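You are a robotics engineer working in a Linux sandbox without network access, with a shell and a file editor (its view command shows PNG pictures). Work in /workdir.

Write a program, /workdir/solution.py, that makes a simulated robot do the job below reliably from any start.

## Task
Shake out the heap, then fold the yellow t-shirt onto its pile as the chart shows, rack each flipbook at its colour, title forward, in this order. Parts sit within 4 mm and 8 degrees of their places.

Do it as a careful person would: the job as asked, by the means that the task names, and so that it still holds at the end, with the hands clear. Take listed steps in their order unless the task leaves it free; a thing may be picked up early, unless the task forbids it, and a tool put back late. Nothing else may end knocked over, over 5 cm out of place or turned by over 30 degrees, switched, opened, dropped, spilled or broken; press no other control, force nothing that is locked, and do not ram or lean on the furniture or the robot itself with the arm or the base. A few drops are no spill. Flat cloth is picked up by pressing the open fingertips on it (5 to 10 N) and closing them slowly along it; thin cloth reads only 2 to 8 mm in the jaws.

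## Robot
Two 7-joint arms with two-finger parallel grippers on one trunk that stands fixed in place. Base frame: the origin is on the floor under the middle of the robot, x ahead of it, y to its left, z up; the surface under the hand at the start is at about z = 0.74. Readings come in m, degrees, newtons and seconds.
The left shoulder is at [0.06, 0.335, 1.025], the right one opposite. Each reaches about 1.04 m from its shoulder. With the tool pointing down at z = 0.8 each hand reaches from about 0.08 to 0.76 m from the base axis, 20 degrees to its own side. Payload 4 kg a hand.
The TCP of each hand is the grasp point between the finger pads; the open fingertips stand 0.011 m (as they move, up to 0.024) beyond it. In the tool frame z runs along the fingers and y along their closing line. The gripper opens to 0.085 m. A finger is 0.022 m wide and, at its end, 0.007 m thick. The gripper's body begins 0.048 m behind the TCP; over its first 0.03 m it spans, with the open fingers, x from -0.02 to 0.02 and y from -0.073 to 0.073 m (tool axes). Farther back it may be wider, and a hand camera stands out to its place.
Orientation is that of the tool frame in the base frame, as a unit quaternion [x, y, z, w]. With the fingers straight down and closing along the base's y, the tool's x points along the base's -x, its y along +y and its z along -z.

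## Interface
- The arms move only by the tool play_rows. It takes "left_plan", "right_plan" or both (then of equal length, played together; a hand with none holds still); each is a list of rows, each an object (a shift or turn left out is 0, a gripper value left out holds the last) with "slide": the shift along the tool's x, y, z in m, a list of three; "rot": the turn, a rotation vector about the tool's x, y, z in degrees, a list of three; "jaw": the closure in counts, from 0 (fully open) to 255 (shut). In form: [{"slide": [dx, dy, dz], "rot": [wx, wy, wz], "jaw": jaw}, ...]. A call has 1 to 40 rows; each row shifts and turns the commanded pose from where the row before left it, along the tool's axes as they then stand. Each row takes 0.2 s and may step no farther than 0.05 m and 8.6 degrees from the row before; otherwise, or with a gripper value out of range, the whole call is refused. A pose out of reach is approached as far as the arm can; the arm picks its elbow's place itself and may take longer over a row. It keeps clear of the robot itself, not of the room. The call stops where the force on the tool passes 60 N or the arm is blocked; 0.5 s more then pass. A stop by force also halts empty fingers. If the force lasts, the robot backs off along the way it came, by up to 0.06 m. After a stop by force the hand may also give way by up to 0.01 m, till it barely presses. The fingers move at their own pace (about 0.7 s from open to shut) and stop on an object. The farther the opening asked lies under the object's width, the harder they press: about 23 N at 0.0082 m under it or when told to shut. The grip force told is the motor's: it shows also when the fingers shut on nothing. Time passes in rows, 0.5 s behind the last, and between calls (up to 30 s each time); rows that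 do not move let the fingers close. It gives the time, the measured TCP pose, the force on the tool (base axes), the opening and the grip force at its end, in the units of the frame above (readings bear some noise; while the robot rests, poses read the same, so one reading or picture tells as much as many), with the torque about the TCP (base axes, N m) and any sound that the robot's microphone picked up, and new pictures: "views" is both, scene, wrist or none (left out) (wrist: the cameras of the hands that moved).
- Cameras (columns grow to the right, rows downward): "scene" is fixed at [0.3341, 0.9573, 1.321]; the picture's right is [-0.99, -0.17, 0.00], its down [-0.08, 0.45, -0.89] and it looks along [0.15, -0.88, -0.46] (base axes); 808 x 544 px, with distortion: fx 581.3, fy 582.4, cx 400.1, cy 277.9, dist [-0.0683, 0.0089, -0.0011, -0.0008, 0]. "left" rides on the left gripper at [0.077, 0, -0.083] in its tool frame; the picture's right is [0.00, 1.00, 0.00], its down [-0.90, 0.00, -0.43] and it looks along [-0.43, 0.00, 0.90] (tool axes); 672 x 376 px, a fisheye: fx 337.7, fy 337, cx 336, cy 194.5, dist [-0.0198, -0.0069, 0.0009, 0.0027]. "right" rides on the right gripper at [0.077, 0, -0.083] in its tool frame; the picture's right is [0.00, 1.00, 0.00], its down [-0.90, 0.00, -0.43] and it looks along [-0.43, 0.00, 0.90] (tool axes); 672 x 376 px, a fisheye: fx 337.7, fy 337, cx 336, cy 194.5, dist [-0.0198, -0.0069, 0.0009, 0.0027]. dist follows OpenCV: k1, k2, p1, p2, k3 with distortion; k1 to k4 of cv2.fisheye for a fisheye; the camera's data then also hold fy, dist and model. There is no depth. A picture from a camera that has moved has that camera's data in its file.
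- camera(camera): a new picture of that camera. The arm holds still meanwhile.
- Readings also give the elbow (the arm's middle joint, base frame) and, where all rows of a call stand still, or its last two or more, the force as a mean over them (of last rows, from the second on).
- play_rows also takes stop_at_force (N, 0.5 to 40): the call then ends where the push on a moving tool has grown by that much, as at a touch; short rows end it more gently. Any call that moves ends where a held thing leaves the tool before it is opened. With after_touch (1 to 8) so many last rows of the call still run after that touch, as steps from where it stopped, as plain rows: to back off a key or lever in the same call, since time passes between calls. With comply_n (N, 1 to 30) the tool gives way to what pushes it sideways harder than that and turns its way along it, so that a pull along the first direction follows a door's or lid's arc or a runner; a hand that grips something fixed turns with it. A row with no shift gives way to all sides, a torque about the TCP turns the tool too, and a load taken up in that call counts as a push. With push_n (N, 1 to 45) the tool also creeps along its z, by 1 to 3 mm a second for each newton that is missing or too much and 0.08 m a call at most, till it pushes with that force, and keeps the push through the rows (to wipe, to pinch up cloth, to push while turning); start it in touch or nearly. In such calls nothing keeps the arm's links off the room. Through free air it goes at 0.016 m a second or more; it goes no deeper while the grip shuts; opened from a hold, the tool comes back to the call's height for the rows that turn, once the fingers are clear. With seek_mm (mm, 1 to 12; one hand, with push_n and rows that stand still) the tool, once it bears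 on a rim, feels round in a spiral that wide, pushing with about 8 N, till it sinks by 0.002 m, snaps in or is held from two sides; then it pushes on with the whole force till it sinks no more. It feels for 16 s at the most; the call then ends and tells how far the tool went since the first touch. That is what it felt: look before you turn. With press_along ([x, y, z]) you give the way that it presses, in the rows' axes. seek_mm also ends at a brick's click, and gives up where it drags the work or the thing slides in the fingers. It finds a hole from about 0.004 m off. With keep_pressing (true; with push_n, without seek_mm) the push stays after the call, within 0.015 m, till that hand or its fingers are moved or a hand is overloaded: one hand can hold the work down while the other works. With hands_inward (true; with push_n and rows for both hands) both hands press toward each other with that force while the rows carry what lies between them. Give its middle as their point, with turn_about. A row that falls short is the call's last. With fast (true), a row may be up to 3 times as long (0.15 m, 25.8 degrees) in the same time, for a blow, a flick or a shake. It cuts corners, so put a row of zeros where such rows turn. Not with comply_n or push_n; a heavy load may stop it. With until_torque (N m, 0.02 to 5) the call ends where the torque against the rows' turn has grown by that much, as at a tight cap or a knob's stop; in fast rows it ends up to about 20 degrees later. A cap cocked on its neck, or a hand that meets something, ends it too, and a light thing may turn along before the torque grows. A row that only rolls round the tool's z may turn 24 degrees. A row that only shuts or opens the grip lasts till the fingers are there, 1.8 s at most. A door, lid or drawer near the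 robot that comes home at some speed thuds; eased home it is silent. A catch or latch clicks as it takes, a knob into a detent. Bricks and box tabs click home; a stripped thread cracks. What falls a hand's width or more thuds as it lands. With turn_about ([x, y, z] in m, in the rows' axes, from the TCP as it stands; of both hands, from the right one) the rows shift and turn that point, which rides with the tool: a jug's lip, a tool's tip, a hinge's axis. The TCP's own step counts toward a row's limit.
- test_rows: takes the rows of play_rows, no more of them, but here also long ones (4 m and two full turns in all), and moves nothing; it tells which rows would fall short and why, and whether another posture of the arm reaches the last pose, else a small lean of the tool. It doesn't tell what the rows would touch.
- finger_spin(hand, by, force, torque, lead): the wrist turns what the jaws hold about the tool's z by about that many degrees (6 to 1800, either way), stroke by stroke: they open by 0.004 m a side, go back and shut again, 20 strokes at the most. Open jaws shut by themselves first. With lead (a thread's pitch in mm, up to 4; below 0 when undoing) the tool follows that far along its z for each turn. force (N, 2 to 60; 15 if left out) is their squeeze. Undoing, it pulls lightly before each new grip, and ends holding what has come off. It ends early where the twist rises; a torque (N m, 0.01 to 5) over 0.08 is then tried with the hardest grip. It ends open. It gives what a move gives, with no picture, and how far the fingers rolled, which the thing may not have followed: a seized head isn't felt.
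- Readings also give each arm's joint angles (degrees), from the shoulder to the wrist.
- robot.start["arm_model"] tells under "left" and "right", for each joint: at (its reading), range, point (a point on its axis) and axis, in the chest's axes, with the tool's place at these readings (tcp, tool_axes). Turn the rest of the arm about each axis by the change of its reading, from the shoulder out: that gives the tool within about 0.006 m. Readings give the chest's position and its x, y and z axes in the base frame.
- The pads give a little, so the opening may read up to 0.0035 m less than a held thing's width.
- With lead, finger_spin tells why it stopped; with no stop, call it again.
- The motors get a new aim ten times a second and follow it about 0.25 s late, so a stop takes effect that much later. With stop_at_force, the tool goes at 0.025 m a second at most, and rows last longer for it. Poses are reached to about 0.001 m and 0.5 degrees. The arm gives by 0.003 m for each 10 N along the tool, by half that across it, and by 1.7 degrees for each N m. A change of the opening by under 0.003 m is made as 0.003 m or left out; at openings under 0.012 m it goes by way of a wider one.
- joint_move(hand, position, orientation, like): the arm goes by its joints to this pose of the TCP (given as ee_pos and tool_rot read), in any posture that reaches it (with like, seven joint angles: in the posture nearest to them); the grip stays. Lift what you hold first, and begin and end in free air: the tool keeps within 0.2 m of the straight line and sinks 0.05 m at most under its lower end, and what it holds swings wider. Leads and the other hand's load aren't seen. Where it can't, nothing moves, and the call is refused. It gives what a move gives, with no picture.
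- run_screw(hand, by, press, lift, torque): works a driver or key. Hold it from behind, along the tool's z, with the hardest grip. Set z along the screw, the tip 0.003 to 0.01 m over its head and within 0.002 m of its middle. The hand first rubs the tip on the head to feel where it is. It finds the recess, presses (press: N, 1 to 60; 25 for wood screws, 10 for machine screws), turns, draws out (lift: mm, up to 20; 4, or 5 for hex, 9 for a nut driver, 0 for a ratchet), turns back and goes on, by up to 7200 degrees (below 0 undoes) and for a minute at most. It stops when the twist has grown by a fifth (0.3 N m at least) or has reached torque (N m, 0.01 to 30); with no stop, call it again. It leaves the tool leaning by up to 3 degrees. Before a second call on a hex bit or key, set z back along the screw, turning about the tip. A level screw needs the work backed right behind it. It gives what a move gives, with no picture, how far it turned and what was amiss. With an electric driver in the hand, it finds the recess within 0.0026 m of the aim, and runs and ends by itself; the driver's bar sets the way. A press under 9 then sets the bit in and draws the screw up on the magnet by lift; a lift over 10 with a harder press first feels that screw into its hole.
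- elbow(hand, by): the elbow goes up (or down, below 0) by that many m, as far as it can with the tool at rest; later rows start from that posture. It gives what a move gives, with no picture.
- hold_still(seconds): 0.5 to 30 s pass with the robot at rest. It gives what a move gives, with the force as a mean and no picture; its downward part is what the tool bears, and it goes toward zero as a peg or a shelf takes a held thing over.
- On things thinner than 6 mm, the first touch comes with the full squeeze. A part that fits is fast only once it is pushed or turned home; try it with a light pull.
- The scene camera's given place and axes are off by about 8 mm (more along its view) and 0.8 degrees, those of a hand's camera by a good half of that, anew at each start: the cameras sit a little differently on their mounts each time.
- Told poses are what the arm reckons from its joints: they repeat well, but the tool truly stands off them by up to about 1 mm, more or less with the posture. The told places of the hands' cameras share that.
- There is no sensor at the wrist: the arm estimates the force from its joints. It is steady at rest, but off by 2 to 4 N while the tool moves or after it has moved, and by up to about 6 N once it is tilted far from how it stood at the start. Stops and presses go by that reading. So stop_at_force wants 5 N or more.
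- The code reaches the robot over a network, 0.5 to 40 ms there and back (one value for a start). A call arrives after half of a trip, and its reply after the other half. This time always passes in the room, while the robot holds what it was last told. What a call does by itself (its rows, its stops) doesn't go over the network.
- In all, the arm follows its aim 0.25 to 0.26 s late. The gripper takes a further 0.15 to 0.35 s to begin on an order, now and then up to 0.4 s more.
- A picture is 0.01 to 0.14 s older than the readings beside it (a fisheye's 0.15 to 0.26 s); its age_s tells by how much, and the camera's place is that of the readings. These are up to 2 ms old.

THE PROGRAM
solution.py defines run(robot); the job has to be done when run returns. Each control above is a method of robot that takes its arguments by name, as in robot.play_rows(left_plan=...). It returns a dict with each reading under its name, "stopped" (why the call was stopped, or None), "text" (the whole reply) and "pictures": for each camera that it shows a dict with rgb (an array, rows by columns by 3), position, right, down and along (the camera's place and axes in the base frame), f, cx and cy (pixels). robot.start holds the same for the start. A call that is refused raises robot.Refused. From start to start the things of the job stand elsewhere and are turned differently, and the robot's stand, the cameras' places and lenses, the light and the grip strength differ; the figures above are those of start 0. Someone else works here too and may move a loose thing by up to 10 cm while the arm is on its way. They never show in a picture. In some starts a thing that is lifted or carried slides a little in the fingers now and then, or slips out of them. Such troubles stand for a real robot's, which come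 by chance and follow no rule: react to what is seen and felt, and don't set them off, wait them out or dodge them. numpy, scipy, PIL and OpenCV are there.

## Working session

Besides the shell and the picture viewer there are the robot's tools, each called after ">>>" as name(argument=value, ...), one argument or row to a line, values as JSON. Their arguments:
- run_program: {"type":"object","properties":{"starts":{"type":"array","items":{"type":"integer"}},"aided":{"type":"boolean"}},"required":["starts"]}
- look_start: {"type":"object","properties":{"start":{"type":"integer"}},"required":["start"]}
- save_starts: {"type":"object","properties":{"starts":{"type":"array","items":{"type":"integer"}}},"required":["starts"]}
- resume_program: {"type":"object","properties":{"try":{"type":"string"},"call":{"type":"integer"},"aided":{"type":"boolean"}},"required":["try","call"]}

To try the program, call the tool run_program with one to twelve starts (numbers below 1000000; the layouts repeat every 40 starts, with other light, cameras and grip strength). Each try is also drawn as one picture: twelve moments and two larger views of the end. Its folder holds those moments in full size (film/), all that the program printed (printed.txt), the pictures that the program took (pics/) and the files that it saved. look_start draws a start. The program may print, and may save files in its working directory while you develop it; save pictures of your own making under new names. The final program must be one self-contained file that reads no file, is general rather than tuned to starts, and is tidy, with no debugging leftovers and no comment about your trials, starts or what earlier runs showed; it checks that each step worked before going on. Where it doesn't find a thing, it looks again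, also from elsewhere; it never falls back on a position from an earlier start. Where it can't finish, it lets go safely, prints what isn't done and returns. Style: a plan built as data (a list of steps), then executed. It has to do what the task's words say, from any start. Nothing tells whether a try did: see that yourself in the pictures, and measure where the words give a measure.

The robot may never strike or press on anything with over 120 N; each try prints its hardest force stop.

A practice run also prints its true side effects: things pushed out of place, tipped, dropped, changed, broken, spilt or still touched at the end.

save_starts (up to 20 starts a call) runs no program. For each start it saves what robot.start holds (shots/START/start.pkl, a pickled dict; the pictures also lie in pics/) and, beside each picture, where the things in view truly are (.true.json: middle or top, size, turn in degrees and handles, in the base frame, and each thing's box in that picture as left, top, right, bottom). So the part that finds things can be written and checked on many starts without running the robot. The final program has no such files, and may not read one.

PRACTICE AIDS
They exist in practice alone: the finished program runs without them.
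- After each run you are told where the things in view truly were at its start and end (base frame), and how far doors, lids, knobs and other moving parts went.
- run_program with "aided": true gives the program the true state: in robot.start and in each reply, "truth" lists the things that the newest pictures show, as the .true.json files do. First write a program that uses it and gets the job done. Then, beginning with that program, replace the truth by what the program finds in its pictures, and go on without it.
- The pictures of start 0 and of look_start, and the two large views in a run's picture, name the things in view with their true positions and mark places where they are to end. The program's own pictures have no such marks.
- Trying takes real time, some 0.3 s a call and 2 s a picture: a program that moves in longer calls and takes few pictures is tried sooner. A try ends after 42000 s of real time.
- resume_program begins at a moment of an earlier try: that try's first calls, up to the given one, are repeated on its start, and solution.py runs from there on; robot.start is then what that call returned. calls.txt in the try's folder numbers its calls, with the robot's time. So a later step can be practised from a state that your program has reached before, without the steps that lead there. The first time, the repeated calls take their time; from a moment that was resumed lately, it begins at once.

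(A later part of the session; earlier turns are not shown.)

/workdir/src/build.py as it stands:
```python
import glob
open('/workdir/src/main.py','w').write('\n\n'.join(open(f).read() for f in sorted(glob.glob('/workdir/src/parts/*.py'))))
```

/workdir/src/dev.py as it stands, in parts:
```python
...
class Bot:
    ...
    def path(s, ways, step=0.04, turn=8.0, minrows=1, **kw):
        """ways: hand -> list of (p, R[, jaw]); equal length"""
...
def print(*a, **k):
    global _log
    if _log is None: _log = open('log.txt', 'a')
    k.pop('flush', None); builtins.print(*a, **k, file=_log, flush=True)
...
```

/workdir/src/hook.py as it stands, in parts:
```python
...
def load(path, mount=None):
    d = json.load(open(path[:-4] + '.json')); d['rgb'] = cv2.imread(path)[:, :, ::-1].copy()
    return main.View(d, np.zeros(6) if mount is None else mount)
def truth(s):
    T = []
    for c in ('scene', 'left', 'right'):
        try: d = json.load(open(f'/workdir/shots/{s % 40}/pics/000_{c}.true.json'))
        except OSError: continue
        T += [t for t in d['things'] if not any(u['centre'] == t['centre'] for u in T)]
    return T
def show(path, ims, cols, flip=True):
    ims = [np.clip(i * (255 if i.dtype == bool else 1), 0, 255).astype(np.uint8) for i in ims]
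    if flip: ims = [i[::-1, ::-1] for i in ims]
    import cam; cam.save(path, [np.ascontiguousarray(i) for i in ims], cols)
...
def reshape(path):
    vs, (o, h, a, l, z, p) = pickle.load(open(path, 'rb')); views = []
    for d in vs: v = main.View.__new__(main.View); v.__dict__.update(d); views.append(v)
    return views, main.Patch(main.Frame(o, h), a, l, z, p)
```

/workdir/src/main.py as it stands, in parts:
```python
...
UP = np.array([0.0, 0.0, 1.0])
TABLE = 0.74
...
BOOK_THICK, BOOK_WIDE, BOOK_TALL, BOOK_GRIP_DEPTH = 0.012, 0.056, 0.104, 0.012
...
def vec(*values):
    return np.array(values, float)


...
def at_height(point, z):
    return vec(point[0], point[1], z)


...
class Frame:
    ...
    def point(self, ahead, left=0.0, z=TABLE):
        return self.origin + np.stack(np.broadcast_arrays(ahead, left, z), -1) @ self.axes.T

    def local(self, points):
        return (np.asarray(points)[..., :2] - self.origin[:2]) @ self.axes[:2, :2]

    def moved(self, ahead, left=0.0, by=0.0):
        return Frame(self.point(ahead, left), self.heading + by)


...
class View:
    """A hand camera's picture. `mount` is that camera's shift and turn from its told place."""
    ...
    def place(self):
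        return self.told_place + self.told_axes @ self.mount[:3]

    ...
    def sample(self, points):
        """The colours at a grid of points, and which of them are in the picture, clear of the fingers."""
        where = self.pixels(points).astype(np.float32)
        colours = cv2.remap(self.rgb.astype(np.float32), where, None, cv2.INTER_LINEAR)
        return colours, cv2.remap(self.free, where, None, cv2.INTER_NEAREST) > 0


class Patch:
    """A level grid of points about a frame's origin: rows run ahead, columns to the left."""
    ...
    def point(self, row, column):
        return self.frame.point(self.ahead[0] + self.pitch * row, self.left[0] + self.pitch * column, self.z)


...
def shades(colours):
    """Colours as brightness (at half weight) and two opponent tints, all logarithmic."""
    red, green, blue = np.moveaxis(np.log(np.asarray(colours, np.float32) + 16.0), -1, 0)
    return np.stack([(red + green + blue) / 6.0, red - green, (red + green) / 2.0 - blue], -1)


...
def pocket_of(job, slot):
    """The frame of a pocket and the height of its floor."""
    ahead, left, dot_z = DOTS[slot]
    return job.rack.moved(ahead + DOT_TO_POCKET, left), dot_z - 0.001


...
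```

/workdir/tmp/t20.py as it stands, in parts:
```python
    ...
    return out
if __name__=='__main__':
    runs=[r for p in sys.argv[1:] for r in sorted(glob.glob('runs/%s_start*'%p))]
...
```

```bash
cd /workdir/src/parts; cat 64_spread.py 66_fold.py; cat ../hook.py; cat ../../tmp/body_full.py ../../tmp/body_drop.py
```

```text
# ---------------------------------------------------------------- shaking out and spreading

PATIENCE = 1000.0       # seconds after which no new round of spreading begins


def loose_tip(job, shape):
    """Where to take hold: the far tip of a shirt that is laid out, or the end of a heap's long axis."""
    offsets = (shape.inside - shape.centre)[:, :2]
    axis = np.linalg.eigh(np.cov(offsets.T))[1][:, 1]
    axis *= np.sign(axis @ vec(-1.0, 1.0))
    local = Frame(shape.centre, heading_of(axis)).local(shape.outline)
    if shape.area > 0.045 or np.ptp(local[:, 0]) > 0.3:
        ahead, left = job.work.local(shape.outline).T
        beyond = np.maximum(ahead - 0.44, np.linalg.norm(shape.outline - SHOULDER["right"], axis=1) - 0.98)
        return shape.inset(shape.outline[(ahead - 0.5 * left - 10 * np.maximum(beyond, 0)).argmax()], 0.022)
    rim = shape.outline[(np.abs(local[:, 1] + 0.008) < 0.012) & (local[:, 0] > 0)]
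    return at_height(rim.mean(0) - 0.012 * unit(rim.mean(0) - shape.centre), TABLE)


def off_board(job, point):
    """The point, moved to the left as far as the fingers need to clear the pile's board."""
    ahead, left = job.pile.local(point)
    return job.pile.point(ahead, max(left, BESIDE_PILE + 0.004)) if abs(ahead) < 0.17 and left > 0.09 else point


def glance(job, ahead):
    """The shape of the shirt that the right hand holds on the table, as the left hand sees it."""
    rig, work = job.rig, job.work
    job.last_seen = work.point(ahead, -0.05)
    rig.move({"left": sight("left", work.point(ahead - 0.02, 0.11, TABLE + 0.42), work.point(ahead, 0.05))},
             step=0.07, twist=14.0, fast=True)
    view = hide_furniture(job, rig.look("left"))
    shapes = yellow_shapes([view], Patch(work.moved(ahead, -0.03), 0.25, 0.33, TABLE + 0.004, 0.002))
    if not shapes:
        raise Trouble("the held shirt is not to be seen")
    return shapes[0]


def shake_and_drag(job, shape, point):
    """Shake the shirt by one point in the right hand and drag it out long across the table."""
    def aloft(ahead, left, height, lean):
        spot = job.work.point(ahead, left, TABLE + height)
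        return within_reach("right", spot, facing(bearing("right", spot), lean), give=0.2)

    grip = grip_toward("right", off_board(job, point), shape.centre - point, 15)
    lift = [within_reach("right", grip[0] + 0.25 * UP, grip[1], give=0.1), aloft(0.33, -0.05, 0.52, 50)]
    drag = [aloft(0.33, 0.16, 0.48, 45), aloft(0.37, -0.2, 0.09, 15), aloft(0.37, -0.3, 0.045, 15)]
    park(job, "left")
    pinch(job, {"right": grip})
    carry(job, {"right": lift})
    shake(job, 0.11, 2)
    carry(job, {"right": drag})


def shake_and_lay(job, half):
    """Shake the shirt between both hands, `half` to each side, and lay it down toward the robot."""
    rig = job.rig
    lift = {hand: [within_reach(hand, rig.tips(hand) + 0.11 * UP, rig.pose(hand)[1], give=0.04)] for hand in HANDS}
    hang = abreast(job, [(0.36, half, 0.4, 30)], toe=10)
    lay = abreast(job, [(0.42, half, 0.31, 30), (0.16, half - 0.02, 0.08, 15), (0.075, min(half, 0.18), 0.025, 10)], toe=10)
    carry(job, {hand: lift[hand] + hang[hand] for hand in HANDS})
    shake(job, 0.09, 2)
    carry(job, lay)


def shake_out(job, shape, point):
    """Keep one point in the right hand while the left takes tips, until the shirt has hung by both cuffs."""
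    rig, work = job.rig, job.work
    shake_and_drag(job, shape, point)
    shape = glance(job, 0.34)
    tip = shape.inset(shape.farthest(rig.tips("right")), 0.024)
    grip, half = grip_toward("left", tip, tip - SHOULDER["left"], 10), np.inf
    for lays in range(3):
        pinch(job, {"left": grip})
        half = min(half, np.linalg.norm(rig.tips("left") - rig.tips("right")) / 2 + (0.03 if lays else 0.004))
        shake_and_lay(job, half)
        held = rig.tips("left")
        release(job, jaw=140, hands=["left"])
        shape = glance(job, 0.24)
        miss, hem = fit_hem(shape, work.heading + np.arange(-14, 15, 2), 0.16)
        corners = [np.linalg.norm((shape.outline - hem.point(0, side * BODY_HALF))[:, :2], axis=1).min() for side in (1, -1)]
        far = shape.outline[work.local(shape.outline)[:, 0].argmax()]
        print("lay", lays, round(half, 3), "miss", round(miss, 4), np.round(corners, 3), work.local(far), work.local(shape.centre))
        if miss < 0.015 and max(corners) < 0.019:
            break
        if miss < 0.018:
            tip = shape.inset(shape.nearest(held), 0.008)
        elif lays == 0 and work.local(far)[1] > work.local(shape.centre)[1]:
            corner = shape.farthest(rig.tips("right"), near=far)
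            tip = shape.inset(corner, 0.024)
        else:
            break
        grip = grip_toward("left", tip, shape.centre - tip)
    release(job, jaw=140)


def lay_by_hem(job, shape, hem):
    """Lift the shirt by its hem corners, shake it and lay it down away from the robot."""
    local, grips = hem.local(shape.outline), {}
    for hand, side in SIDE.items():
        ahead, left = local[(local[:, 0] + side * local[:, 1] - 9 * (local[:, 0] < -0.07)).argmax()]
        point = hem.point(ahead - 0.02, left - side * 0.02)
        heading = (hem.heading + bearing(hand, point)) / 2
        grips[hand] = point, facing(heading, lean_for(hand, [point], heading, 15))
    half = np.linalg.norm(grips["left"][0] - grips["right"][0]) / 2 + 0.003
    start = np.mean([job.work.local(point)[0] for point, _ in grips.values()])
    lift = abreast(job, [(start - 0.05, half, 0.12, 15), (0.17, half, 0.46, 15)])
    lay = abreast(job, [(0.0, half, 0.42, 5), (0.32, half, 0.07, 20), (0.415, half, 0.006, 20)])
    pinch(job, grips, clear=0.0015)
    carry(job, lift)
    shake(job, 0.06, 1)
    carry(job, lay)
    release(job)
    job.last_seen = job.work.point(0.2)


def spread_shirt(job):
    """Look, and take the next step toward a shirt that lies flat, face down, with its collar near."""
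    work, hem_lays = job.work, 0
    while job.rig.state["time"] < PATIENCE:
        shape = find_shirt(job)
        miss, hem = fit_hem(shape, work.heading + np.arange(-50, 51, 2), 0.09)
        print("hem miss", miss, hem.heading)
        flat = flat_frame(shape, hem) if miss < 0.013 else None
        if flat and shows_print(shape, flat):
            cuff = shape.outline[flat.local(shape.outline)[:, 1].argmax()]
            shake_out(job, shape, shape.inset(cuff, 0.018))
            hem_lays = 0
        elif flat and abs(flat.heading - work.heading) < 8 and abs(work.local(flat.point(SLEEVE_AT))[1]) < 0.022:
            job.shirt, job.spread = flat, shape
            return
        elif miss < 0.013 and hem_lays < 2:
            lay_by_hem(job, shape, hem)
            hem_lays += 1
        else:
            shake_out(job, shape, loose_tip(job, shape))
            hem_lays = 0
    raise Trouble("the shirt would not lie flat")
# ---------------------------------------------------------------- folding and stacking

SIDE_FOLD_AT = 0.086    # from the shirt's middle
FOLD_SLACK = 0.02       # the cloth that the bend of a side fold takes up
HEM_OVERLAP = 0.008


def look_at_shirt(job, ahead, height=0.5, z=TABLE + 0.01):
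    shape = observe(job, job.shirt.point(ahead), height=height, z=z)
    if shape is None:
        raise Trouble("the shirt is not where it was")
    job.last_seen, job.shirt = shape.centre, through_collar(shape, job.shirt)
    return shape


def side_moves(job, side, sleeve, corner):
    """Share a side between the hands: the far hand takes the hem's corner or, if that is too far, the sleeve."""
    near, far = HANDS[::side]

    def move(hand, points, inward, lean):
        heading = job.shirt.heading - SIDE[hand] * inward
        return *points, (heading, lean_for(hand, points, heading, lean))

    across = {hand: abs(bearing(hand, job.shirt.point(SLEEVE_AT)) - job.shirt.heading) for hand in HANDS}
    for inward in (20, 28, 36):
        reaching = move(far, corner, inward, 15)
        if reaching[2][1] <= 20 + inward:
            return {near: move(near, sleeve, max(20, 2 * across[near] - 90), 20), far: reaching}
    return {far: move(far, sleeve, across[far] + 6, 40), near: move(near, corner, 10, 25)}


def fold_over(job, side, moves, clear):
    """Pinch the shirt's side and carry it over in arcs; `moves` gives each hand's start, end and grip."""
    grips, arcs = {}, {}
    for hand, (start, end, (heading, lean)) in moves.items():
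        grips[hand] = start, facing(heading, lean)
        arcs[hand] = []
        for share in np.arange(1, 7) / 6:
            height = 0.37 * np.linalg.norm(end - start) * np.sin(np.pi * share) + 0.02 * share
            spot = (start + end) / 2 + (start - end) / 2 * np.cos(np.pi * share) + height * UP
            turned = heading + 1.5 * share * (job.shirt.heading - heading)
            upright = share * abs(heading - job.shirt.heading) / 170
            arcs[hand].append(within_reach(hand, spot, tilted(facing(turned), heading, lean * (1 - upright))))
    pinch(job, grips, clear=clear)
    carry(job, arcs)
    release(job, {hand: -side * 0.02 * job.shirt.axes[:, 1] for hand in moves}, jaw=185)


def fold_alone(job, side, start, end, lean, clear):
    """Carry one point of a side over, with the hand that reaches it best."""
    leans = {hand: lean_for(hand, [start, end], job.shirt.heading, lean) for hand in HANDS}
    hand = min(HANDS, key=lambda hand: leans[hand] - 15 * (SIDE[hand] == side))
    fold_over(job, side, {hand: (start, end, (job.shirt.heading, leans[hand]))}, clear)


def room_beside(job, side):
    """How far from the shirt's middle a hand can pinch a sleeve, clear of the books or the pile's board."""
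    spot = job.shirt.point(SLEEVE_AT)
    if side > 0:
        return -job.rack.local(spot)[1] - 0.07 - 0.082
    return job.pile.local(spot)[1] - BESIDE_PILE


def fold_side(job, side):
    """Fold one side in by its sleeve and its hem corner, both at once."""
    shape, shirt = look_at_shirt(job, 0.21), job.shirt
    start = min(job.spread.side_edge(shirt, SLEEVE_AT, side, 0.004) - 0.008, room_beside(job, side))
    sleeve = [shirt.point(SLEEVE_AT, side * across) for across in (start, 2 * (SIDE_FOLD_AT + FOLD_SLACK) - start)]
    hem_at = shape.end_edge(shirt, side * 0.125, 1) - 0.02
    tucked = shirt.point(hem_at - 0.014, -side * HEM_OVERLAP)
    corner = [shirt.point(hem_at, side * (shape.side_edge(shirt, hem_at, side) - 0.01)), tucked]
    print("side grips", [move[2] for move in side_moves(job, side, sleeve, corner).values()])
    fold_over(job, side, side_moves(job, side, sleeve, corner), 0.0015)
    for tucks in range(3):
        shape, shirt = look_at_shirt(job, 0.21), job.shirt
        along, across = (shirt.local(shape.outline) * (1, side)).T
        widest = (across * (along < 0.24)).argmax()
        hem_edge = shape.side_edge(shirt, hem_at, side)
        print("edges", side, round(start, 3), np.round([shape.side_edge(shirt, at, side) for at in (0.07, 0.13, 0.22, 0.31, hem_at)], 3), round(across[widest], 3))
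        if across[widest] > SIDE_FOLD_AT + 0.03:
            tuck = [shirt.point(along[widest], side * at) for at in (across[widest] - 0.008, 0.02)]
        elif hem_edge > SIDE_FOLD_AT + 0.005:
            tuck = [shirt.point(hem_at, side * min(2 * hem_edge - BODY_HALF + 0.008, hem_edge - 0.008)), tucked]
        else:
            return
        if tucks < 2:
            fold_alone(job, side, *tuck, 20, 0.0025)
    raise Trouble("the side would not stay folded in")


def fold_hem(job):
    """Take the hem where the side flaps lie on it and lay it down below the collar, turning it over."""
    shape, shirt = look_at_shirt(job, 0.21), job.shirt
    collar, hem = shape.end_edge(shirt, 0.0, -1, 0.07), shape.end_edge(shirt, 0.0, 1, 0.04)
    start = hem - 0.019
    end = collar + 2 * (FOLDED_LONG + 0.008) - (hem - collar) + 0.019
    left, right = (shape.side_edge(shirt, start - 0.005, side) for side in (1, -1))
    first = (left - right) / 2
    last = (shape.side_edge(shirt, 0.1, 1, 0.04) - shape.side_edge(shirt, 0.1, -1, 0.04)) / 2
    offset, lean = max((left + right) / 2 - 0.016, 0.04), 40
    grips, arcs = {}, {}
    for hand, side in SIDE.items():
        point, heading = shirt.point(start, first + side * offset), shirt.heading - side * 45
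        grips[hand] = point, facing(heading, lean_for(hand, [point], heading, lean))
        arcs[hand] = []
        for share in vec(25, 50, 75, 100, 125, 150, 165, 180) / 180:
            ahead = (start + end) / 2 + (start - end) / 2 * np.cos(np.pi * share)
            height = 0.4 * (start - end) * np.sin(np.pi * share) + 0.03 * share
            axes = tilted(facing(heading - side * 75 * share), heading - side * 40 * min(1, 1.5 * share), lean)
            spot = shirt.point(ahead, first + (last - first) * share + side * offset, TABLE + height)
            arcs[hand].append(within_reach(hand, spot, axes))
    pinch(job, grips, jaw=125, clear=0.003)
    carry(job, arcs)
    release(job, {hand: shirt.axes @ vec(-0.02, 0, 0) for hand in HANDS}, jaw=175)


def stack_shirt(job):
    """Lift the folded shirt by the corners of its fold and lay it, turned over, on the pile."""
    shape = look_at_shirt(job, 0.12, 0.4, TABLE + 0.02)
    packet, length, width = box_of(shape, job.shirt.heading)
    print("packet", packet.origin, packet.heading, length, width, shape.area / length / width)
    if abs(length - FOLDED_LONG) > 0.03 or abs(width - 2 * FOLDED_HALF) > 0.03:
        raise Trouble("the folded shirt is not of the chart's size")
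    points = {}
    for hand, side in SIDE.items():
        across = side * (shape.side_edge(packet, length / 2 - 0.035, side) - 0.026)
        points[hand] = packet.point(shape.end_edge(packet, across, 1) - 0.011, across)
    half = np.linalg.norm(points["left"] - points["right"]) / 2 + 0.001
    fold = Frame((points["left"] + points["right"]) / 2, packet.heading)
    splay = {"left": 28, "right": 24}

    def both(frame, ahead, z):
        poses = {}
        for hand, side in SIDE.items():
            point = frame.point(ahead, side * half, z)
            lean = np.interp(np.linalg.norm(point - SHOULDER[hand]), (0.98, 1.04), (splay[hand], 0))
            poses[hand] = within_reach(hand, point, facing(frame.heading - side * 90, lean), give=0.02)
        return poses

    pile, reach = job.pile, length / 2
    cruise = PILE_TOP + length + 0.02
    lift = [both(fold, -0.03, TABLE + 0.08), both(fold, -0.1, TABLE + 0.17), both(fold, -0.13, cruise)]
    lay = [both(pile, reach + 0.025, cruise), both(pile, reach + 0.025, cruise),
           both(pile, reach + 0.025, PILE_TOP + length - 0.012), both(pile, reach - 0.025, PILE_TOP + length - 0.067),
           both(pile, 0.065 - reach, PILE_TOP + 0.045), both(pile, 0.017 - reach, PILE_TOP + 0.014)]
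    grips = {}
    for hand, side in SIDE.items():
        heading = packet.heading - side * 90
        grips[hand] = points[hand], facing(heading, lean_for(hand, [points[hand]], heading, splay[hand]))
    pinch(job, grips, jaw=140, clear=0.004)
    carry(job, {hand: [station[hand] for station in lift + lay[:2]] for hand in HANDS})
    job.rig.follow({hand: [station[hand] for station in lay[2:]] for hand in HANDS}, step=0.035)
    check_hold(job)
    release(job, {hand: pile.axes @ vec(-0.012, SIDE[hand] * 0.005, 0) for hand in HANDS}, jaw=160)


def pat_shirt(job, jaw, above):
    """Pat the stacked shirt flat with the fingertips, down to `above` the pile."""
    spots = [job.pile.point(ahead, 0.0, PILE_TOP + above) for ahead in (0.04, 0.01, -0.02, -0.05, -0.08)]
    axes = facing(job.pile.heading, lean_for("right", spots, job.pile.heading))
    park(job, "left")
    job.rig.travel("right", *within_reach("right", spots[0] + 0.13 * UP, axes))
    way = [(*tips_at(spot, axes, clear), jaw) for spot in spots for clear in (0.04, 0.0, 0.0, 0.04)]
    job.rig.follow({"right": way + [(*within_reach("right", spots[-1] + 0.13 * UP, axes), OPEN)]})


def check_stack(job):
    park(job, "left")
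    shape = look_at_pile(job, job.pile, PILE_TOP + 0.012)
    if shape is None:
        raise Trouble("the pile is not to be seen")
    local = job.pile.local(shape.outline)
    print("stacked", local.min(0), local.max(0))
    if (np.abs(local).max(0) - (FOLDED_LONG / 2, FOLDED_HALF)).max() > 0.025:
        raise Trouble("the shirt hangs over its pile")
"""dev logging around main"""
import sys, os, time, builtins, json, pickle, traceback
if 'main' not in sys.modules: sys.path.insert(0, '/workdir/src')
import numpy as np, cv2
np.set_printoptions(precision=4, suppress=True, linewidth=200)
import main
from main import *
_log = None
def log(*a):
    global _log
    if _log is None: _log = open('log.txt', 'a')
    builtins.print(*a, file=_log, flush=True)
def start_no(): return int(os.getcwd().split('start')[-1].split('_')[0])
def run_no(): return int(os.path.basename(os.getcwd()).split('_')[0])
N = [0]
def install():
    main.print = log
    inner = main.Rig.call
    def call(self, control, **kw):
        t = time.time(); f = sys._getframe(1); names = []
        while f and len(names) < 5:
            if f.f_code.co_filename.endswith(('main.py', 'solution.py')): names.append(f.f_code.co_name)
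            f = f.f_back
        try: out = inner(self, control, **kw)
        except main.Trouble as e:
            log('   REFUSED', control, '<'.join(names), str(e)[:300]); raise
        N[0] += 1
        extra = {k: v for k, v in out.items() if not k.startswith(('left_', 'right_', 'chest', 'left j', 'right j')) and k not in ('text', 'truth', 'pictures', 'time', 'stopped', 'taken')}
        log(N[0], control, kw.get('camera', ''), '<'.join(names), 't %.1f' % self.state['time'], 'real %.0f' % (time.time() - t), out.get('stopped') or '', extra or '')
        for h in main.HANDS:
            if h + '_plan' in kw or kw.get('hand') == h:
                log('      ', h[0], self.pose(h)[0], 'F', self.state[h + '_ft_force'], 'op', self.state[h + '_opening'], self.state[h + '_gripper_force'], 'q', np.round(self.state[h + '_joint angles']).astype(int).tolist())
        if control == 'camera':
            for t_ in out.get('truth') or []:
                if t_['name'] == 'yellow t-shirt': log('       TRUTH', {k: v for k, v in t_.items() if k not in ('name', 'box')})
        return out
    main.Rig.call = call
def load(path, mount=None):
    d = json.load(open(path[:-4] + '.json')); d['rgb'] = cv2.imread(path)[:, :, ::-1].copy()
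    return main.View(d, np.zeros(6) if mount is None else mount)
def truth(s):
    T = []
    for c in ('scene', 'left', 'right'):
        try: d = json.load(open(f'/workdir/shots/{s % 40}/pics/000_{c}.true.json'))
        except OSError: continue
        T += [t for t in d['things'] if not any(u['centre'] == t['centre'] for u in T)]
    return T
def show(path, ims, cols, flip=True):
    ims = [np.clip(i * (255 if i.dtype == bool else 1), 0, 255).astype(np.uint8) for i in ims]
    if flip: ims = [i[::-1, ::-1] for i in ims]
    import cam; cam.save(path, [np.ascontiguousarray(i) for i in ims], cols)
class TimeUp(Exception): pass
def watch(limit_min, scene=('pinch', 'carry', 'release')):
    """scene pictures after cloth moves, overlays of every shape, and a wall-clock limit"""
    t0 = time.time(); K = [0]
    def wrap_(name):
        f = getattr(main, name)
        def g(job, *a, **k):
            if time.time() - t0 > 60 * limit_min: main.PATIENCE = 0
            try: return f(job, *a, **k)
            finally:
                who = sys._getframe(1).f_code.co_name
                if who != 'shake':
                    rgb = job.rig.call('camera', camera='scene')['pictures']['scene']['rgb']
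                    cv2.imwrite('s%03d_%s_%s.jpg' % (N[0], who, name), rgb[:, :, ::-1])
        setattr(main, name, g)
    for n in scene: wrap_(n)
    ys = main.yellow_shapes
    def shapes(views, patch):
        out = ys(views, patch)
        im = views[-1].sample(patch.points)[0].copy()
        for sh in out:
            l = patch.frame.local(sh.outline)
            im[np.round((l[:, 0] - patch.ahead[0]) / patch.pitch).astype(int), np.round((l[:, 1] - patch.left[0]) / patch.pitch).astype(int)] = (0, 0, 255)
        im = np.clip(im, 0, 255).astype(np.uint8)[::-1, ::-1, ::-1].copy()
        cv2.putText(im, '%d@%d' % (start_no(), N[0]), (3, 14), 0, 0.5, (0, 0, 255), 1)
        cv2.imwrite('o%03d.png' % N[0], im)
        pickle.dump(([dict(v.__dict__) for v in views], (patch.frame.origin, patch.frame.heading, patch.ahead[-1], patch.left[-1], patch.z, patch.pitch)), open('v%03d.pkl' % N[0], 'wb'))
        return out
    main.yellow_shapes = shapes
def save_job(job):
    pickle.dump(dict({k: v for k, v in job.__dict__.items() if k != 'rig'}, mounts=job.rig.mounts), open('job%03d.pkl' % N[0], 'wb'))
def load_job(job, path):
    d = pickle.load(open(path, 'rb')); job.rig.mounts.update(d.pop('mounts')); job.__dict__.update(d)
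def stepped(plan):
    def w(st):
        def f(job):
            log('STEP', st.name, N[0]); save_job(job); st.action(job)
            if st.name.startswith(('pat', 'turn the')): job.rig.call('camera', camera='scene')
        return st._replace(action=f)
    return [w(s) for s in plan]
def reshape(path):
    vs, (o, h, a, l, z, p) = pickle.load(open(path, 'rb')); views = []
    for d in vs: v = main.View.__new__(main.View); v.__dict__.update(d); views.append(v)
    return views, main.Patch(main.Frame(o, h), a, l, z, p)
def run(robot):
    if '/runs/' not in os.getcwd(): return main.run(robot)
    install(); watch(75); job = Job(robot)
    try: log('UNDONE', execute(job, stepped(PLAN)))
    except Exception: log(traceback.format_exc())
def run(robot):
    if '/runs/' not in os.getcwd(): return main.run(robot)
    install(); job = Job(robot); rig = job.rig; s = start_no(); rng = np.random.default_rng(s)
    drop = [None]; follow = main.Rig.follow
    def follow2(self, ways, **kw):
        w = ways.get('left')
        if drop[0] is not None and sys._getframe(1).f_code.co_name == 'carry_book' and len(w) == 3:
            f = drop[0]; drop[0] = None; log('DROP', f)
            if f > 0: w = w[:2] + [(w[1][0] + f * (w[2][0] - w[1][0]), w[1][1]), (*w[2], 60)]
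            else: w = [w[0], (w[1][0] + f * (w[1][0] - w[0][0]), w[1][1]), (*w[1], 60), w[2]]
            follow(self, {'left': w}, **kw); self.jaws({'left': OPEN}); raise Trouble('dropped')
        return follow(self, ways, **kw)
    main.Rig.follow = follow2
    try:
        survey_rack(job); save_job(job)
        for slot in range(6):
            dropping = slot % 3 == s % 3
            if dropping: drop[0] = rng.uniform(-0.3, 0.85)
            try: carry_book(job, slot, find_standing_book(job, slot))
            except Trouble as t: log('Trouble', t); let_go(job)
            if dropping:
                views = [look_down(job, 'left', job.rack.moved(a, l), 0.39) for a, l in ((0.03, 0.1), (0.03, -0.1), (-0.15, -0.1), (-0.15, 0.1))]
                T = [t for t in rig.state.get('truth') or [] if 'flip' in t['name']]
                sc = rig.call('camera', camera='scene'); T += [t for t in sc.get('truth') or [] if 'flip' in t['name'] and not any(u['centre'] == t['centre'] for u in T)]
                pickle.dump(([dict(v.__dict__) for v in views], job.rack, job.colours, slot, T, sc['pictures']['scene']['rgb']), open('drop%d.pkl' % slot, 'wb'))
                if slot >= 3: break
    except Exception: log(traceback.format_exc())
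```

```bash
cd /workdir; cat > tmp/t22.py <<'E'
import sys, glob, pickle
sys.path.insert(0,'/workdir/src')
from hook import *
import hook
def loadd(p):
    vs, rack, colours, slot, T, sc = pickle.load(open(p,'rb'))
    views=[]
    for d in vs:
        v=main.View.__new__(main.View); v.__dict__.update(d); views.append(v)
    return views, rack, colours, slot, T, sc
if __name__=='__main__':
    files=sorted(glob.glob('/workdir/runs/028_start*/drop*.pkl'))
    ims=[]
    for i,p in enumerate(files):
        views, rack, colours, slot, T, sc = loadd(p)
        print(i,p.split('/')[-2:], slot, np.round(colours[slot]))
        if i==0: print(T)
        P=Patch(rack.moved(-0.08),0.25,0.2,TABLE+0.03,0.0016)
        im=views[2].sample(P.points)[0][::-1,::-1].astype(np.uint8).copy()
        cv2.putText(im,'%d s%d'%(i,slot),(3,14),0,0.5,(255,0,0),1)
        cv2.circle(im,(im.shape[1]-12,12),9,[int(c) for c in colours[slot]],-1)
        ims.append(im)
    show('/workdir/tmp/m.png',ims,8,flip=False)
E
python3 tmp/t22.py
```

```text
0 ['028_start104', 'drop2.pkl'] 2 [ 77. 132.  76.]
[{'name': 'pocket flipbook', 'centre': [0.452, 0.644, 0.809], 'size': [0.056, 0.012, 0.104], 'yaw': -90.0, 'tilt': 6, 'foot_top_z': [0.757, 0.862]}, {'name': 'pocket flipbook', 'centre': [0.447, 0.567, 0.809], 'size': [0.056, 0.012, 0.104], 'yaw': -89.0, 'tilt': 0, 'foot_top_z': [0.757, 0.861]}, {'name': 'pocket flipbook', 'centre': [0.439, 0.627, 0.825], 'size': [0.056, 0.012, 0.104], 'yaw': -84.0, 'tilt': 8, 'foot_top_z': [0.773, 0.878]}, {'name': 'pocket flipbook', 'centre': [0.37, 0.563, 0.801], 'size': [0.056, 0.012, 0.104], 'yaw': -90.0, 'tilt': 0, 'foot_top_z': [0.749, 0.853]}, {'name': 'pocket flipbook', 'centre': [0.26, 0.647, 0.801], 'size': [0.056, 0.012, 0.104], 'yaw': -90.0, 'tilt': 0, 'foot_top_z':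 [0.749, 0.853]}, {'name': 'pocket flipbook', 'centre': [0.315, 0.647, 0.801], 'size': [0.056, 0.012, 0.104], 'yaw': -90.0, 'tilt': 0, 'foot_top_z': [0.749, 0.853]}]
1 ['028_start104', 'drop5.pkl'] 5 [53. 51. 49.]
2 ['028_start105', 'drop0.pkl'] 0 [175.  88.  92.]
3 ['028_start105', 'drop3.pkl'] 3 [201. 121.  72.]
4 ['028_start106', 'drop1.pkl'] 1 [ 86. 102. 147.]
5 ['028_start106', 'drop4.pkl'] 4 [135.  96. 163.]
6 ['028_start107', 'drop2.pkl'] 2 [105. 141.  78.]
7 ['028_start107', 'drop5.pkl'] 5 [84. 65. 57.]
8 ['028_start108', 'drop0.pkl'] 0 [179.  88.  90.]
9 ['028_start108', 'drop3.pkl'] 3 [202. 122.  70.]
10 ['028_start109', 'drop1.pkl'] 1 [ 69.  88. 129.]
11 ['028_start109', 'drop4.pkl'] 4 [113.  82. 143.]
12 ['028_start110', 'drop2.pkl'] 2 [ 97. 151. 108.]
13 ['028_start110', 'drop5.pkl'] 5 [78. 81. 83.]
14 ['028_start111', 'drop0.pkl'] 0 [192.  88.  92.]
15 ['028_start111', 'drop3.pkl'] 3 [234. 135.  78.]
16 ['028_start113', 'drop2.pkl'] 2 [ 82. 130.  91.]
17 ['028_start113', 'drop5.pkl'] 5 [67. 68. 70.]
18 ['028_start116', 'drop2.pkl'] 2 [ 89. 138.  89.]
19 ['028_start116', 'drop5.pkl'] 5 [67. 64. 62.]
20 ['028_start61', 'drop1.pkl'] 1 [ 72.  89. 134.]
21 ['028_start61', 'drop4.pkl'] 4 [110.  77. 140.]
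22 ['028_start79', 'drop1.pkl'] 1 [ 63.  83. 129.]
23 ['028_start79', 'drop4.pkl'] 4 [114.  88. 156.]
```

View /workdir/tmp/m.png

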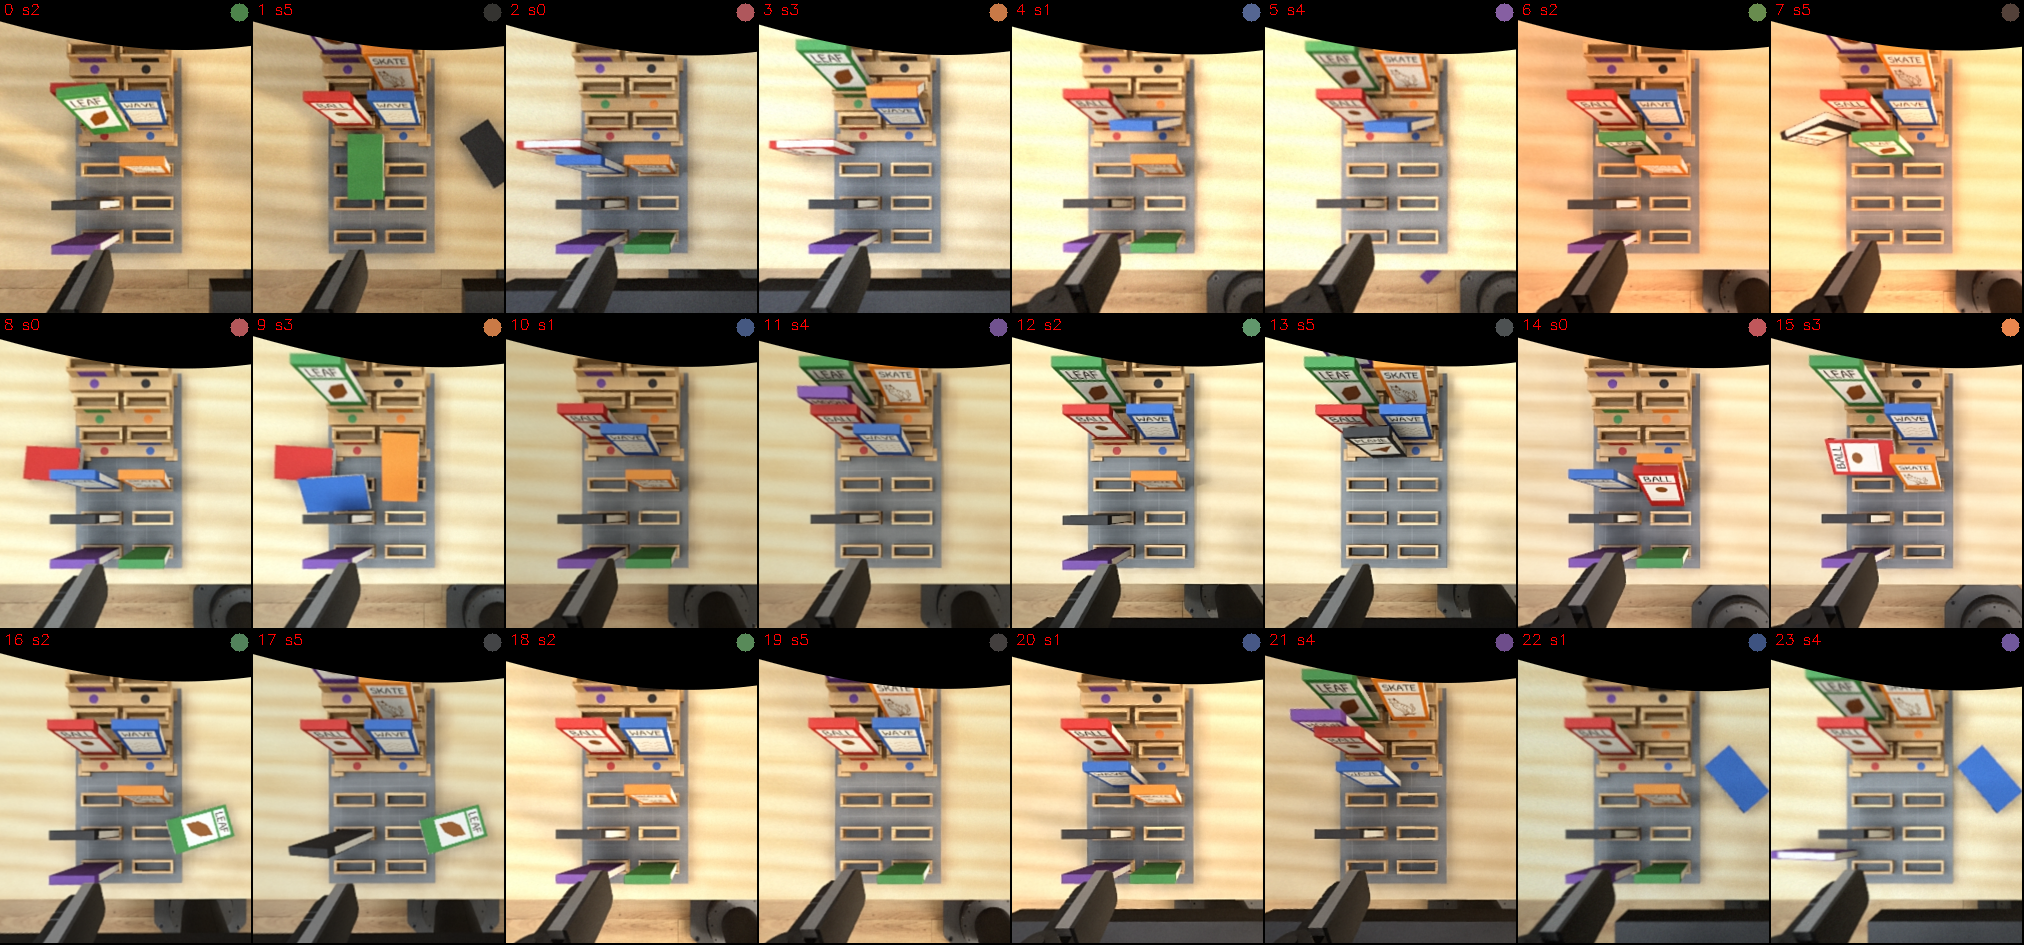

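```bash
cd /workdir; cat > tmp/t23.py <<'E'
import sys; sys.path.insert(0,'/workdir/tmp')
from t22 import *
files=sorted(glob.glob('/workdir/runs/028_start*/drop*.pkl'))
ims=[]
for i,slot in ((12,0),(12,1),(13,3),(1,0)):
    views, rack, colours, _, T, sc = loadd(files[i])
    class J: pass
    J.rack=rack
    pk,floor=pocket_of(J,slot)
    u=np.arange(-0.04,0.04,0.0004); w=np.arange(0.115,-0.01,-0.0004)
    pts=pk.point(-0.006,-u[None,:],floor+w[:,None])
    im=views[2].sample(pts)[0].astype(np.uint8).copy()
    for k in range(0,11): cv2.line(im,(0,int((0.115-k*0.01)/0.0004)),(6,int((0.115-k*0.01)/0.0004)),(0,0,0))
    for k in range(-3,4): cv2.line(im,(int((0.04+k*0.01)/0.0004),0),(int((0.04+k*0.01)/0.0004),6),(0,0,0))
    ims.append(im)
views, rack, colours, _, T, sc = loadd(files[16])
P=Patch(rack.moved(-0.12,-0.1),0.0625,0.07,TABLE+0.018,0.0004)
ims.append(views[2].sample(P.points)[0][::-1,::-1].astype(np.uint8))
top=np.hstack([cv2.resize(i,(i.shape[1],313)) for i in ims])
views, rack, colours, _, T, sc = loadd(files[13])
bot=np.vstack([np.hstack([v.rgb for v in views[:2]]),np.hstack([v.rgb for v in views[2:]])])
top=np.pad(top,((0,0),(0,bot.shape[1]-top.shape[1]),(0,0)))
cv2.imwrite('/workdir/tmp/m.png',np.vstack([top,bot])[:,:,::-1])
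print([ (t['name'],t['centre'],t['size']) for t in truth(0)])
E
python3 tmp/t23.py
```

```text
Traceback (most recent call last):
  File "/workdir/tmp/t23.py", line 24, in <module>
    print([ (t['name'],t['centre'],t['size']) for t in truth(0)])
                                   ~^^^^^^^^
KeyError: 'size'
```

View /workdir/tmp/m.png

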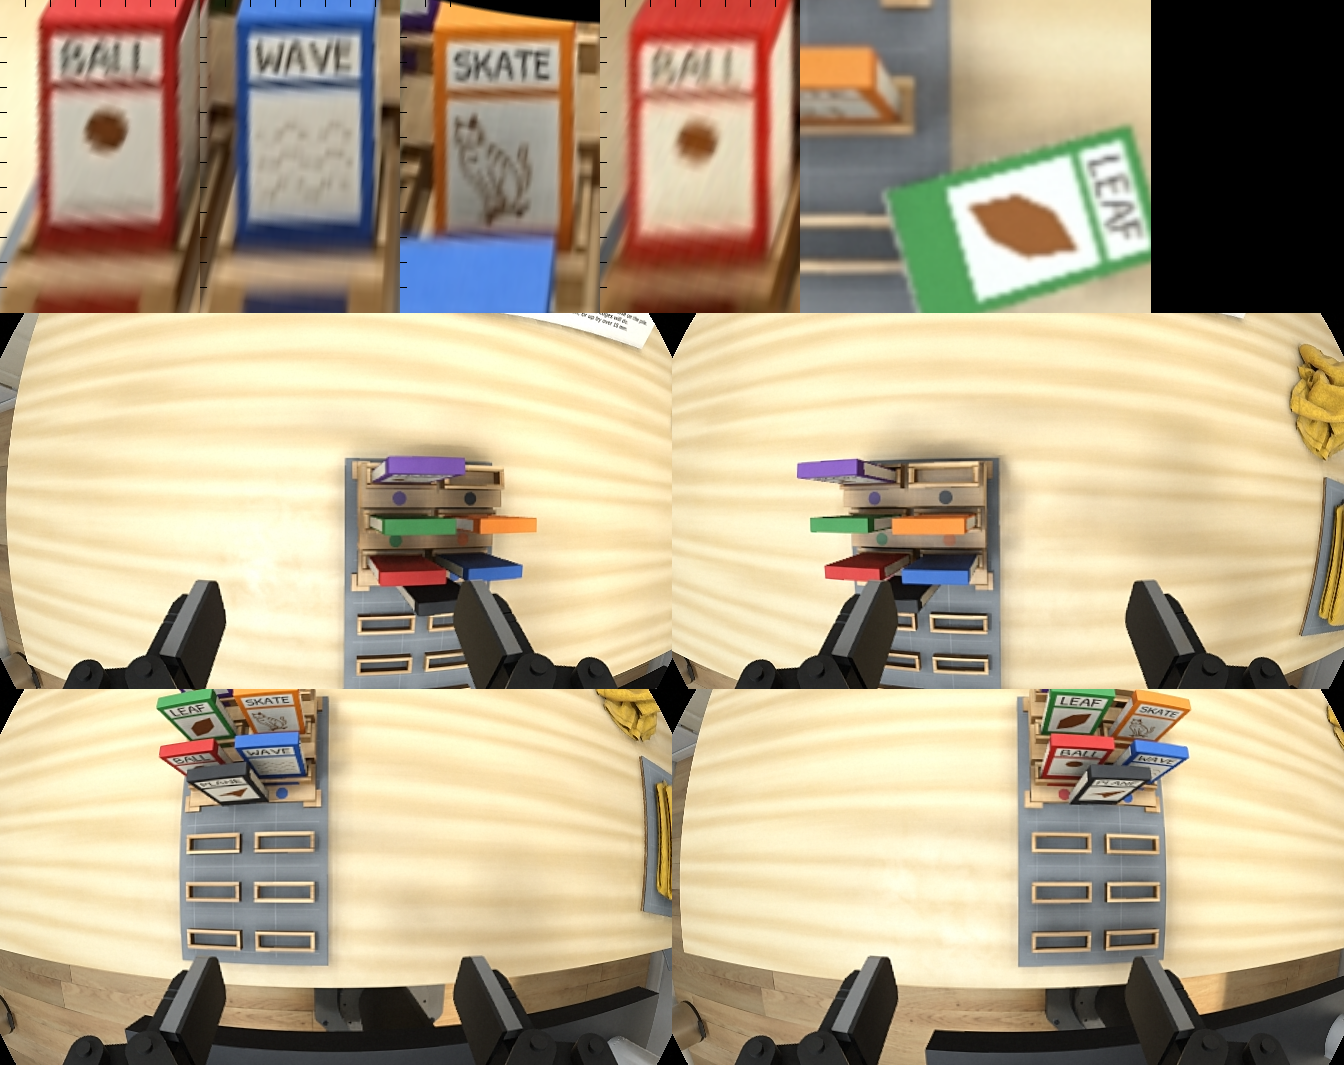

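```bash
cd /workdir; cat > src/parts/45_findfallen.py <<'E'
# ---------------------------------------------------------------- finding a book that has fallen

def book_skin():
    """Spots on a book (x to its back, y to its spine, z to its top): places, area vectors, and which are coloured."""
    size, counts = vec(BOOK_THICK, BOOK_WIDE, BOOK_TALL), np.array([2, 7, 13])
    steps = [((np.arange(count) + 0.5) / count - 0.5) * length for count, length in zip(counts, size)]
    places, areas = [], []
    for axis, side in itertools.product(range(3), (1, -1)):
        face = list(itertools.product(*steps[:axis], [side * size[axis] / 2], *steps[axis + 1:]))
        places += face
        areas += [side * np.eye(3)[axis] * size.prod() / size[axis] / len(face)] * len(face)
    places, areas = np.array(places), np.array(areas)
    label = (areas[:, 0] < 0) & (places[:, 2] > -0.025)
    rim = (np.abs(places[:, 1]) > 0.022) | (places[:, 2] > 0.046)
    return places, areas, np.where(label, 0.5 * rim, areas[:, 1] >= 0)


def colour_map(view, patch, colours, slot):
    """How surely each point of a patch shows the colour of a pocket's book; not a number where it is hidden."""
    sample, seen = view.sample(patch.points)
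    dots = shades(colours)
    black = dots[dots[:, 0].argmin()]
    shade, own = shades(sample) - black, dots[slot] - black
    if own.any():
        off = np.linalg.norm(shade[..., 1:] - 1.8 * own[1:], axis=-1) / np.linalg.norm(own[1:]) / 0.75
    else:
        off = np.maximum(np.linalg.norm(shade[..., 1:], axis=-1) / 0.35, np.exp(4 * (shade[..., 0] - 0.08)))
    return np.where(seen, 1 / (1 + off ** 8), np.nan).astype(np.float32)


def fit_book(views, around, reach, colours, slot):
    """The middle and axes of the book, in whatever pose, that explains the views best; None if none does."""
    places, areas, coloured = book_skin()
    patch = Patch(around, 1.5 * reach + 0.12, 1.5 * reach + 0.12, TABLE, 0.0015)
    maps = [colour_map(view, patch, colours, slot) for view in views]
    eyes = [at_height(around.local(view.place), view.place[2] - TABLE) for view in views]
    random = np.random.default_rng(0)

    def seen_at(points, eye, picture):
        flat = eye[:2] + (points[..., :2] - eye[:2]) * (eye[2] / (eye[2] - points[..., 2:]))
        cells = ((flat - patch.ahead[0]) / patch.pitch).astype(np.float32)
        return cv2.remap(picture.T, cells, None, cv2.INTER_LINEAR)

    def scores(middles, turns, blur):
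        matrices = turns.as_matrix()
        points = middles[:, None] + places @ matrices.transpose(0, 2, 1)
        total = -0.05 * np.maximum(0.0, -points[..., 2].min(1))
        for eye, picture in zip(eyes, maps):
            sights = np.einsum("nij,ni->nj", matrices, eye - middles)
            shown = np.maximum(sights @ areas.T, 0.0) / np.linalg.norm(sights, axis=1, keepdims=True)
            own = seen_at(points, eye, cv2.GaussianBlur(np.nan_to_num(picture, nan=0.25), (0, 0), blur))
            total += np.sum(shown * (own * (2 * coloured - 0.7) - 0.45 * coloured ** 2), 1) / len(views)
        return total

    spots = random.uniform((-reach, -reach, 0.005), (reach, reach, 0.13), (1000, 200, 3))
    votes = sum(np.sqrt(seen_at(spots, eye, cv2.blur(np.nan_to_num(picture), (25, 25)).clip(0))) for eye, picture in zip(eyes, maps))
    middles = spots.reshape(-1, 3)[random.choice(np.argsort(-votes.ravel())[:int(3 / reach ** 2) + 100], 12000)]
    middles, turns = middles + random.normal(0, 0.008, middles.shape), Rotation.random(len(middles), random_state=1)
    flips = Rotation.from_rotvec(np.pi * np.vstack([np.eye(3), np.zeros((21, 3))]))
    kept = np.argsort(-scores(middles, turns, 4.0))[:160]
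    for spread in np.geomspace(1.0, 0.04, 26):
        children = np.repeat(kept, len(flips))
        jolt = spread * random.normal(size=(len(children), 6)) * (np.arange(len(children)) % len(flips) > 3)[:, None]
        middles = middles[children] + 0.005 * jolt[:, :3]
        turns = turns[children] * flips[np.arange(len(children)) % len(flips)] * Rotation.from_rotvec(0.15 * jolt[:, 3:])
        score = scores(middles, turns, 0.6 + 2.5 * spread).reshape(len(kept), -1)
        kept = np.arange(len(kept)) * len(flips) + score.argmax(1)
        kept = kept[np.argsort(-score.max(1))[:max(12, int(0.88 * len(kept)))]]
    print("fit", score.max())
    if score.max() < 0.0002:
        return None
    return around.point(*middles[kept[0]] + TABLE * UP), around.axes @ turns[kept[0]].as_matrix()
E
python3 src/build.py; cat > tmp/t24.py <<'E'
import sys; sys.path.insert(0,'/workdir/tmp')
from t22 import *
files=sorted(glob.glob('/workdir/runs/028_start*/drop*.pkl'))
ims=[]
for i in range(24):
    views, rack, colours, slot, T, sc = loadd(files[i])
    P=Patch(rack.moved(-0.08),0.25,0.2,TABLE+0.03,0.0016)
    m=colour_map(views[2],P,colours,slot)
    im=views[2].sample(P.points)[0]*0.45
    im+=np.nan_to_num(m)[...,None]*np.array([0,255,255])*0.8
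    im=np.clip(im,0,255)[::-1,::-1].astype(np.uint8).copy()
    cv2.putText(im,'%d s%d'%(i,slot),(3,14),0,0.5,(255,0,0),1)
    ims.append(im)
show('/workdir/tmp/m.png',ims,8,flip=False)
E
python3 tmp/t24.py
```

```text
(no output)
```

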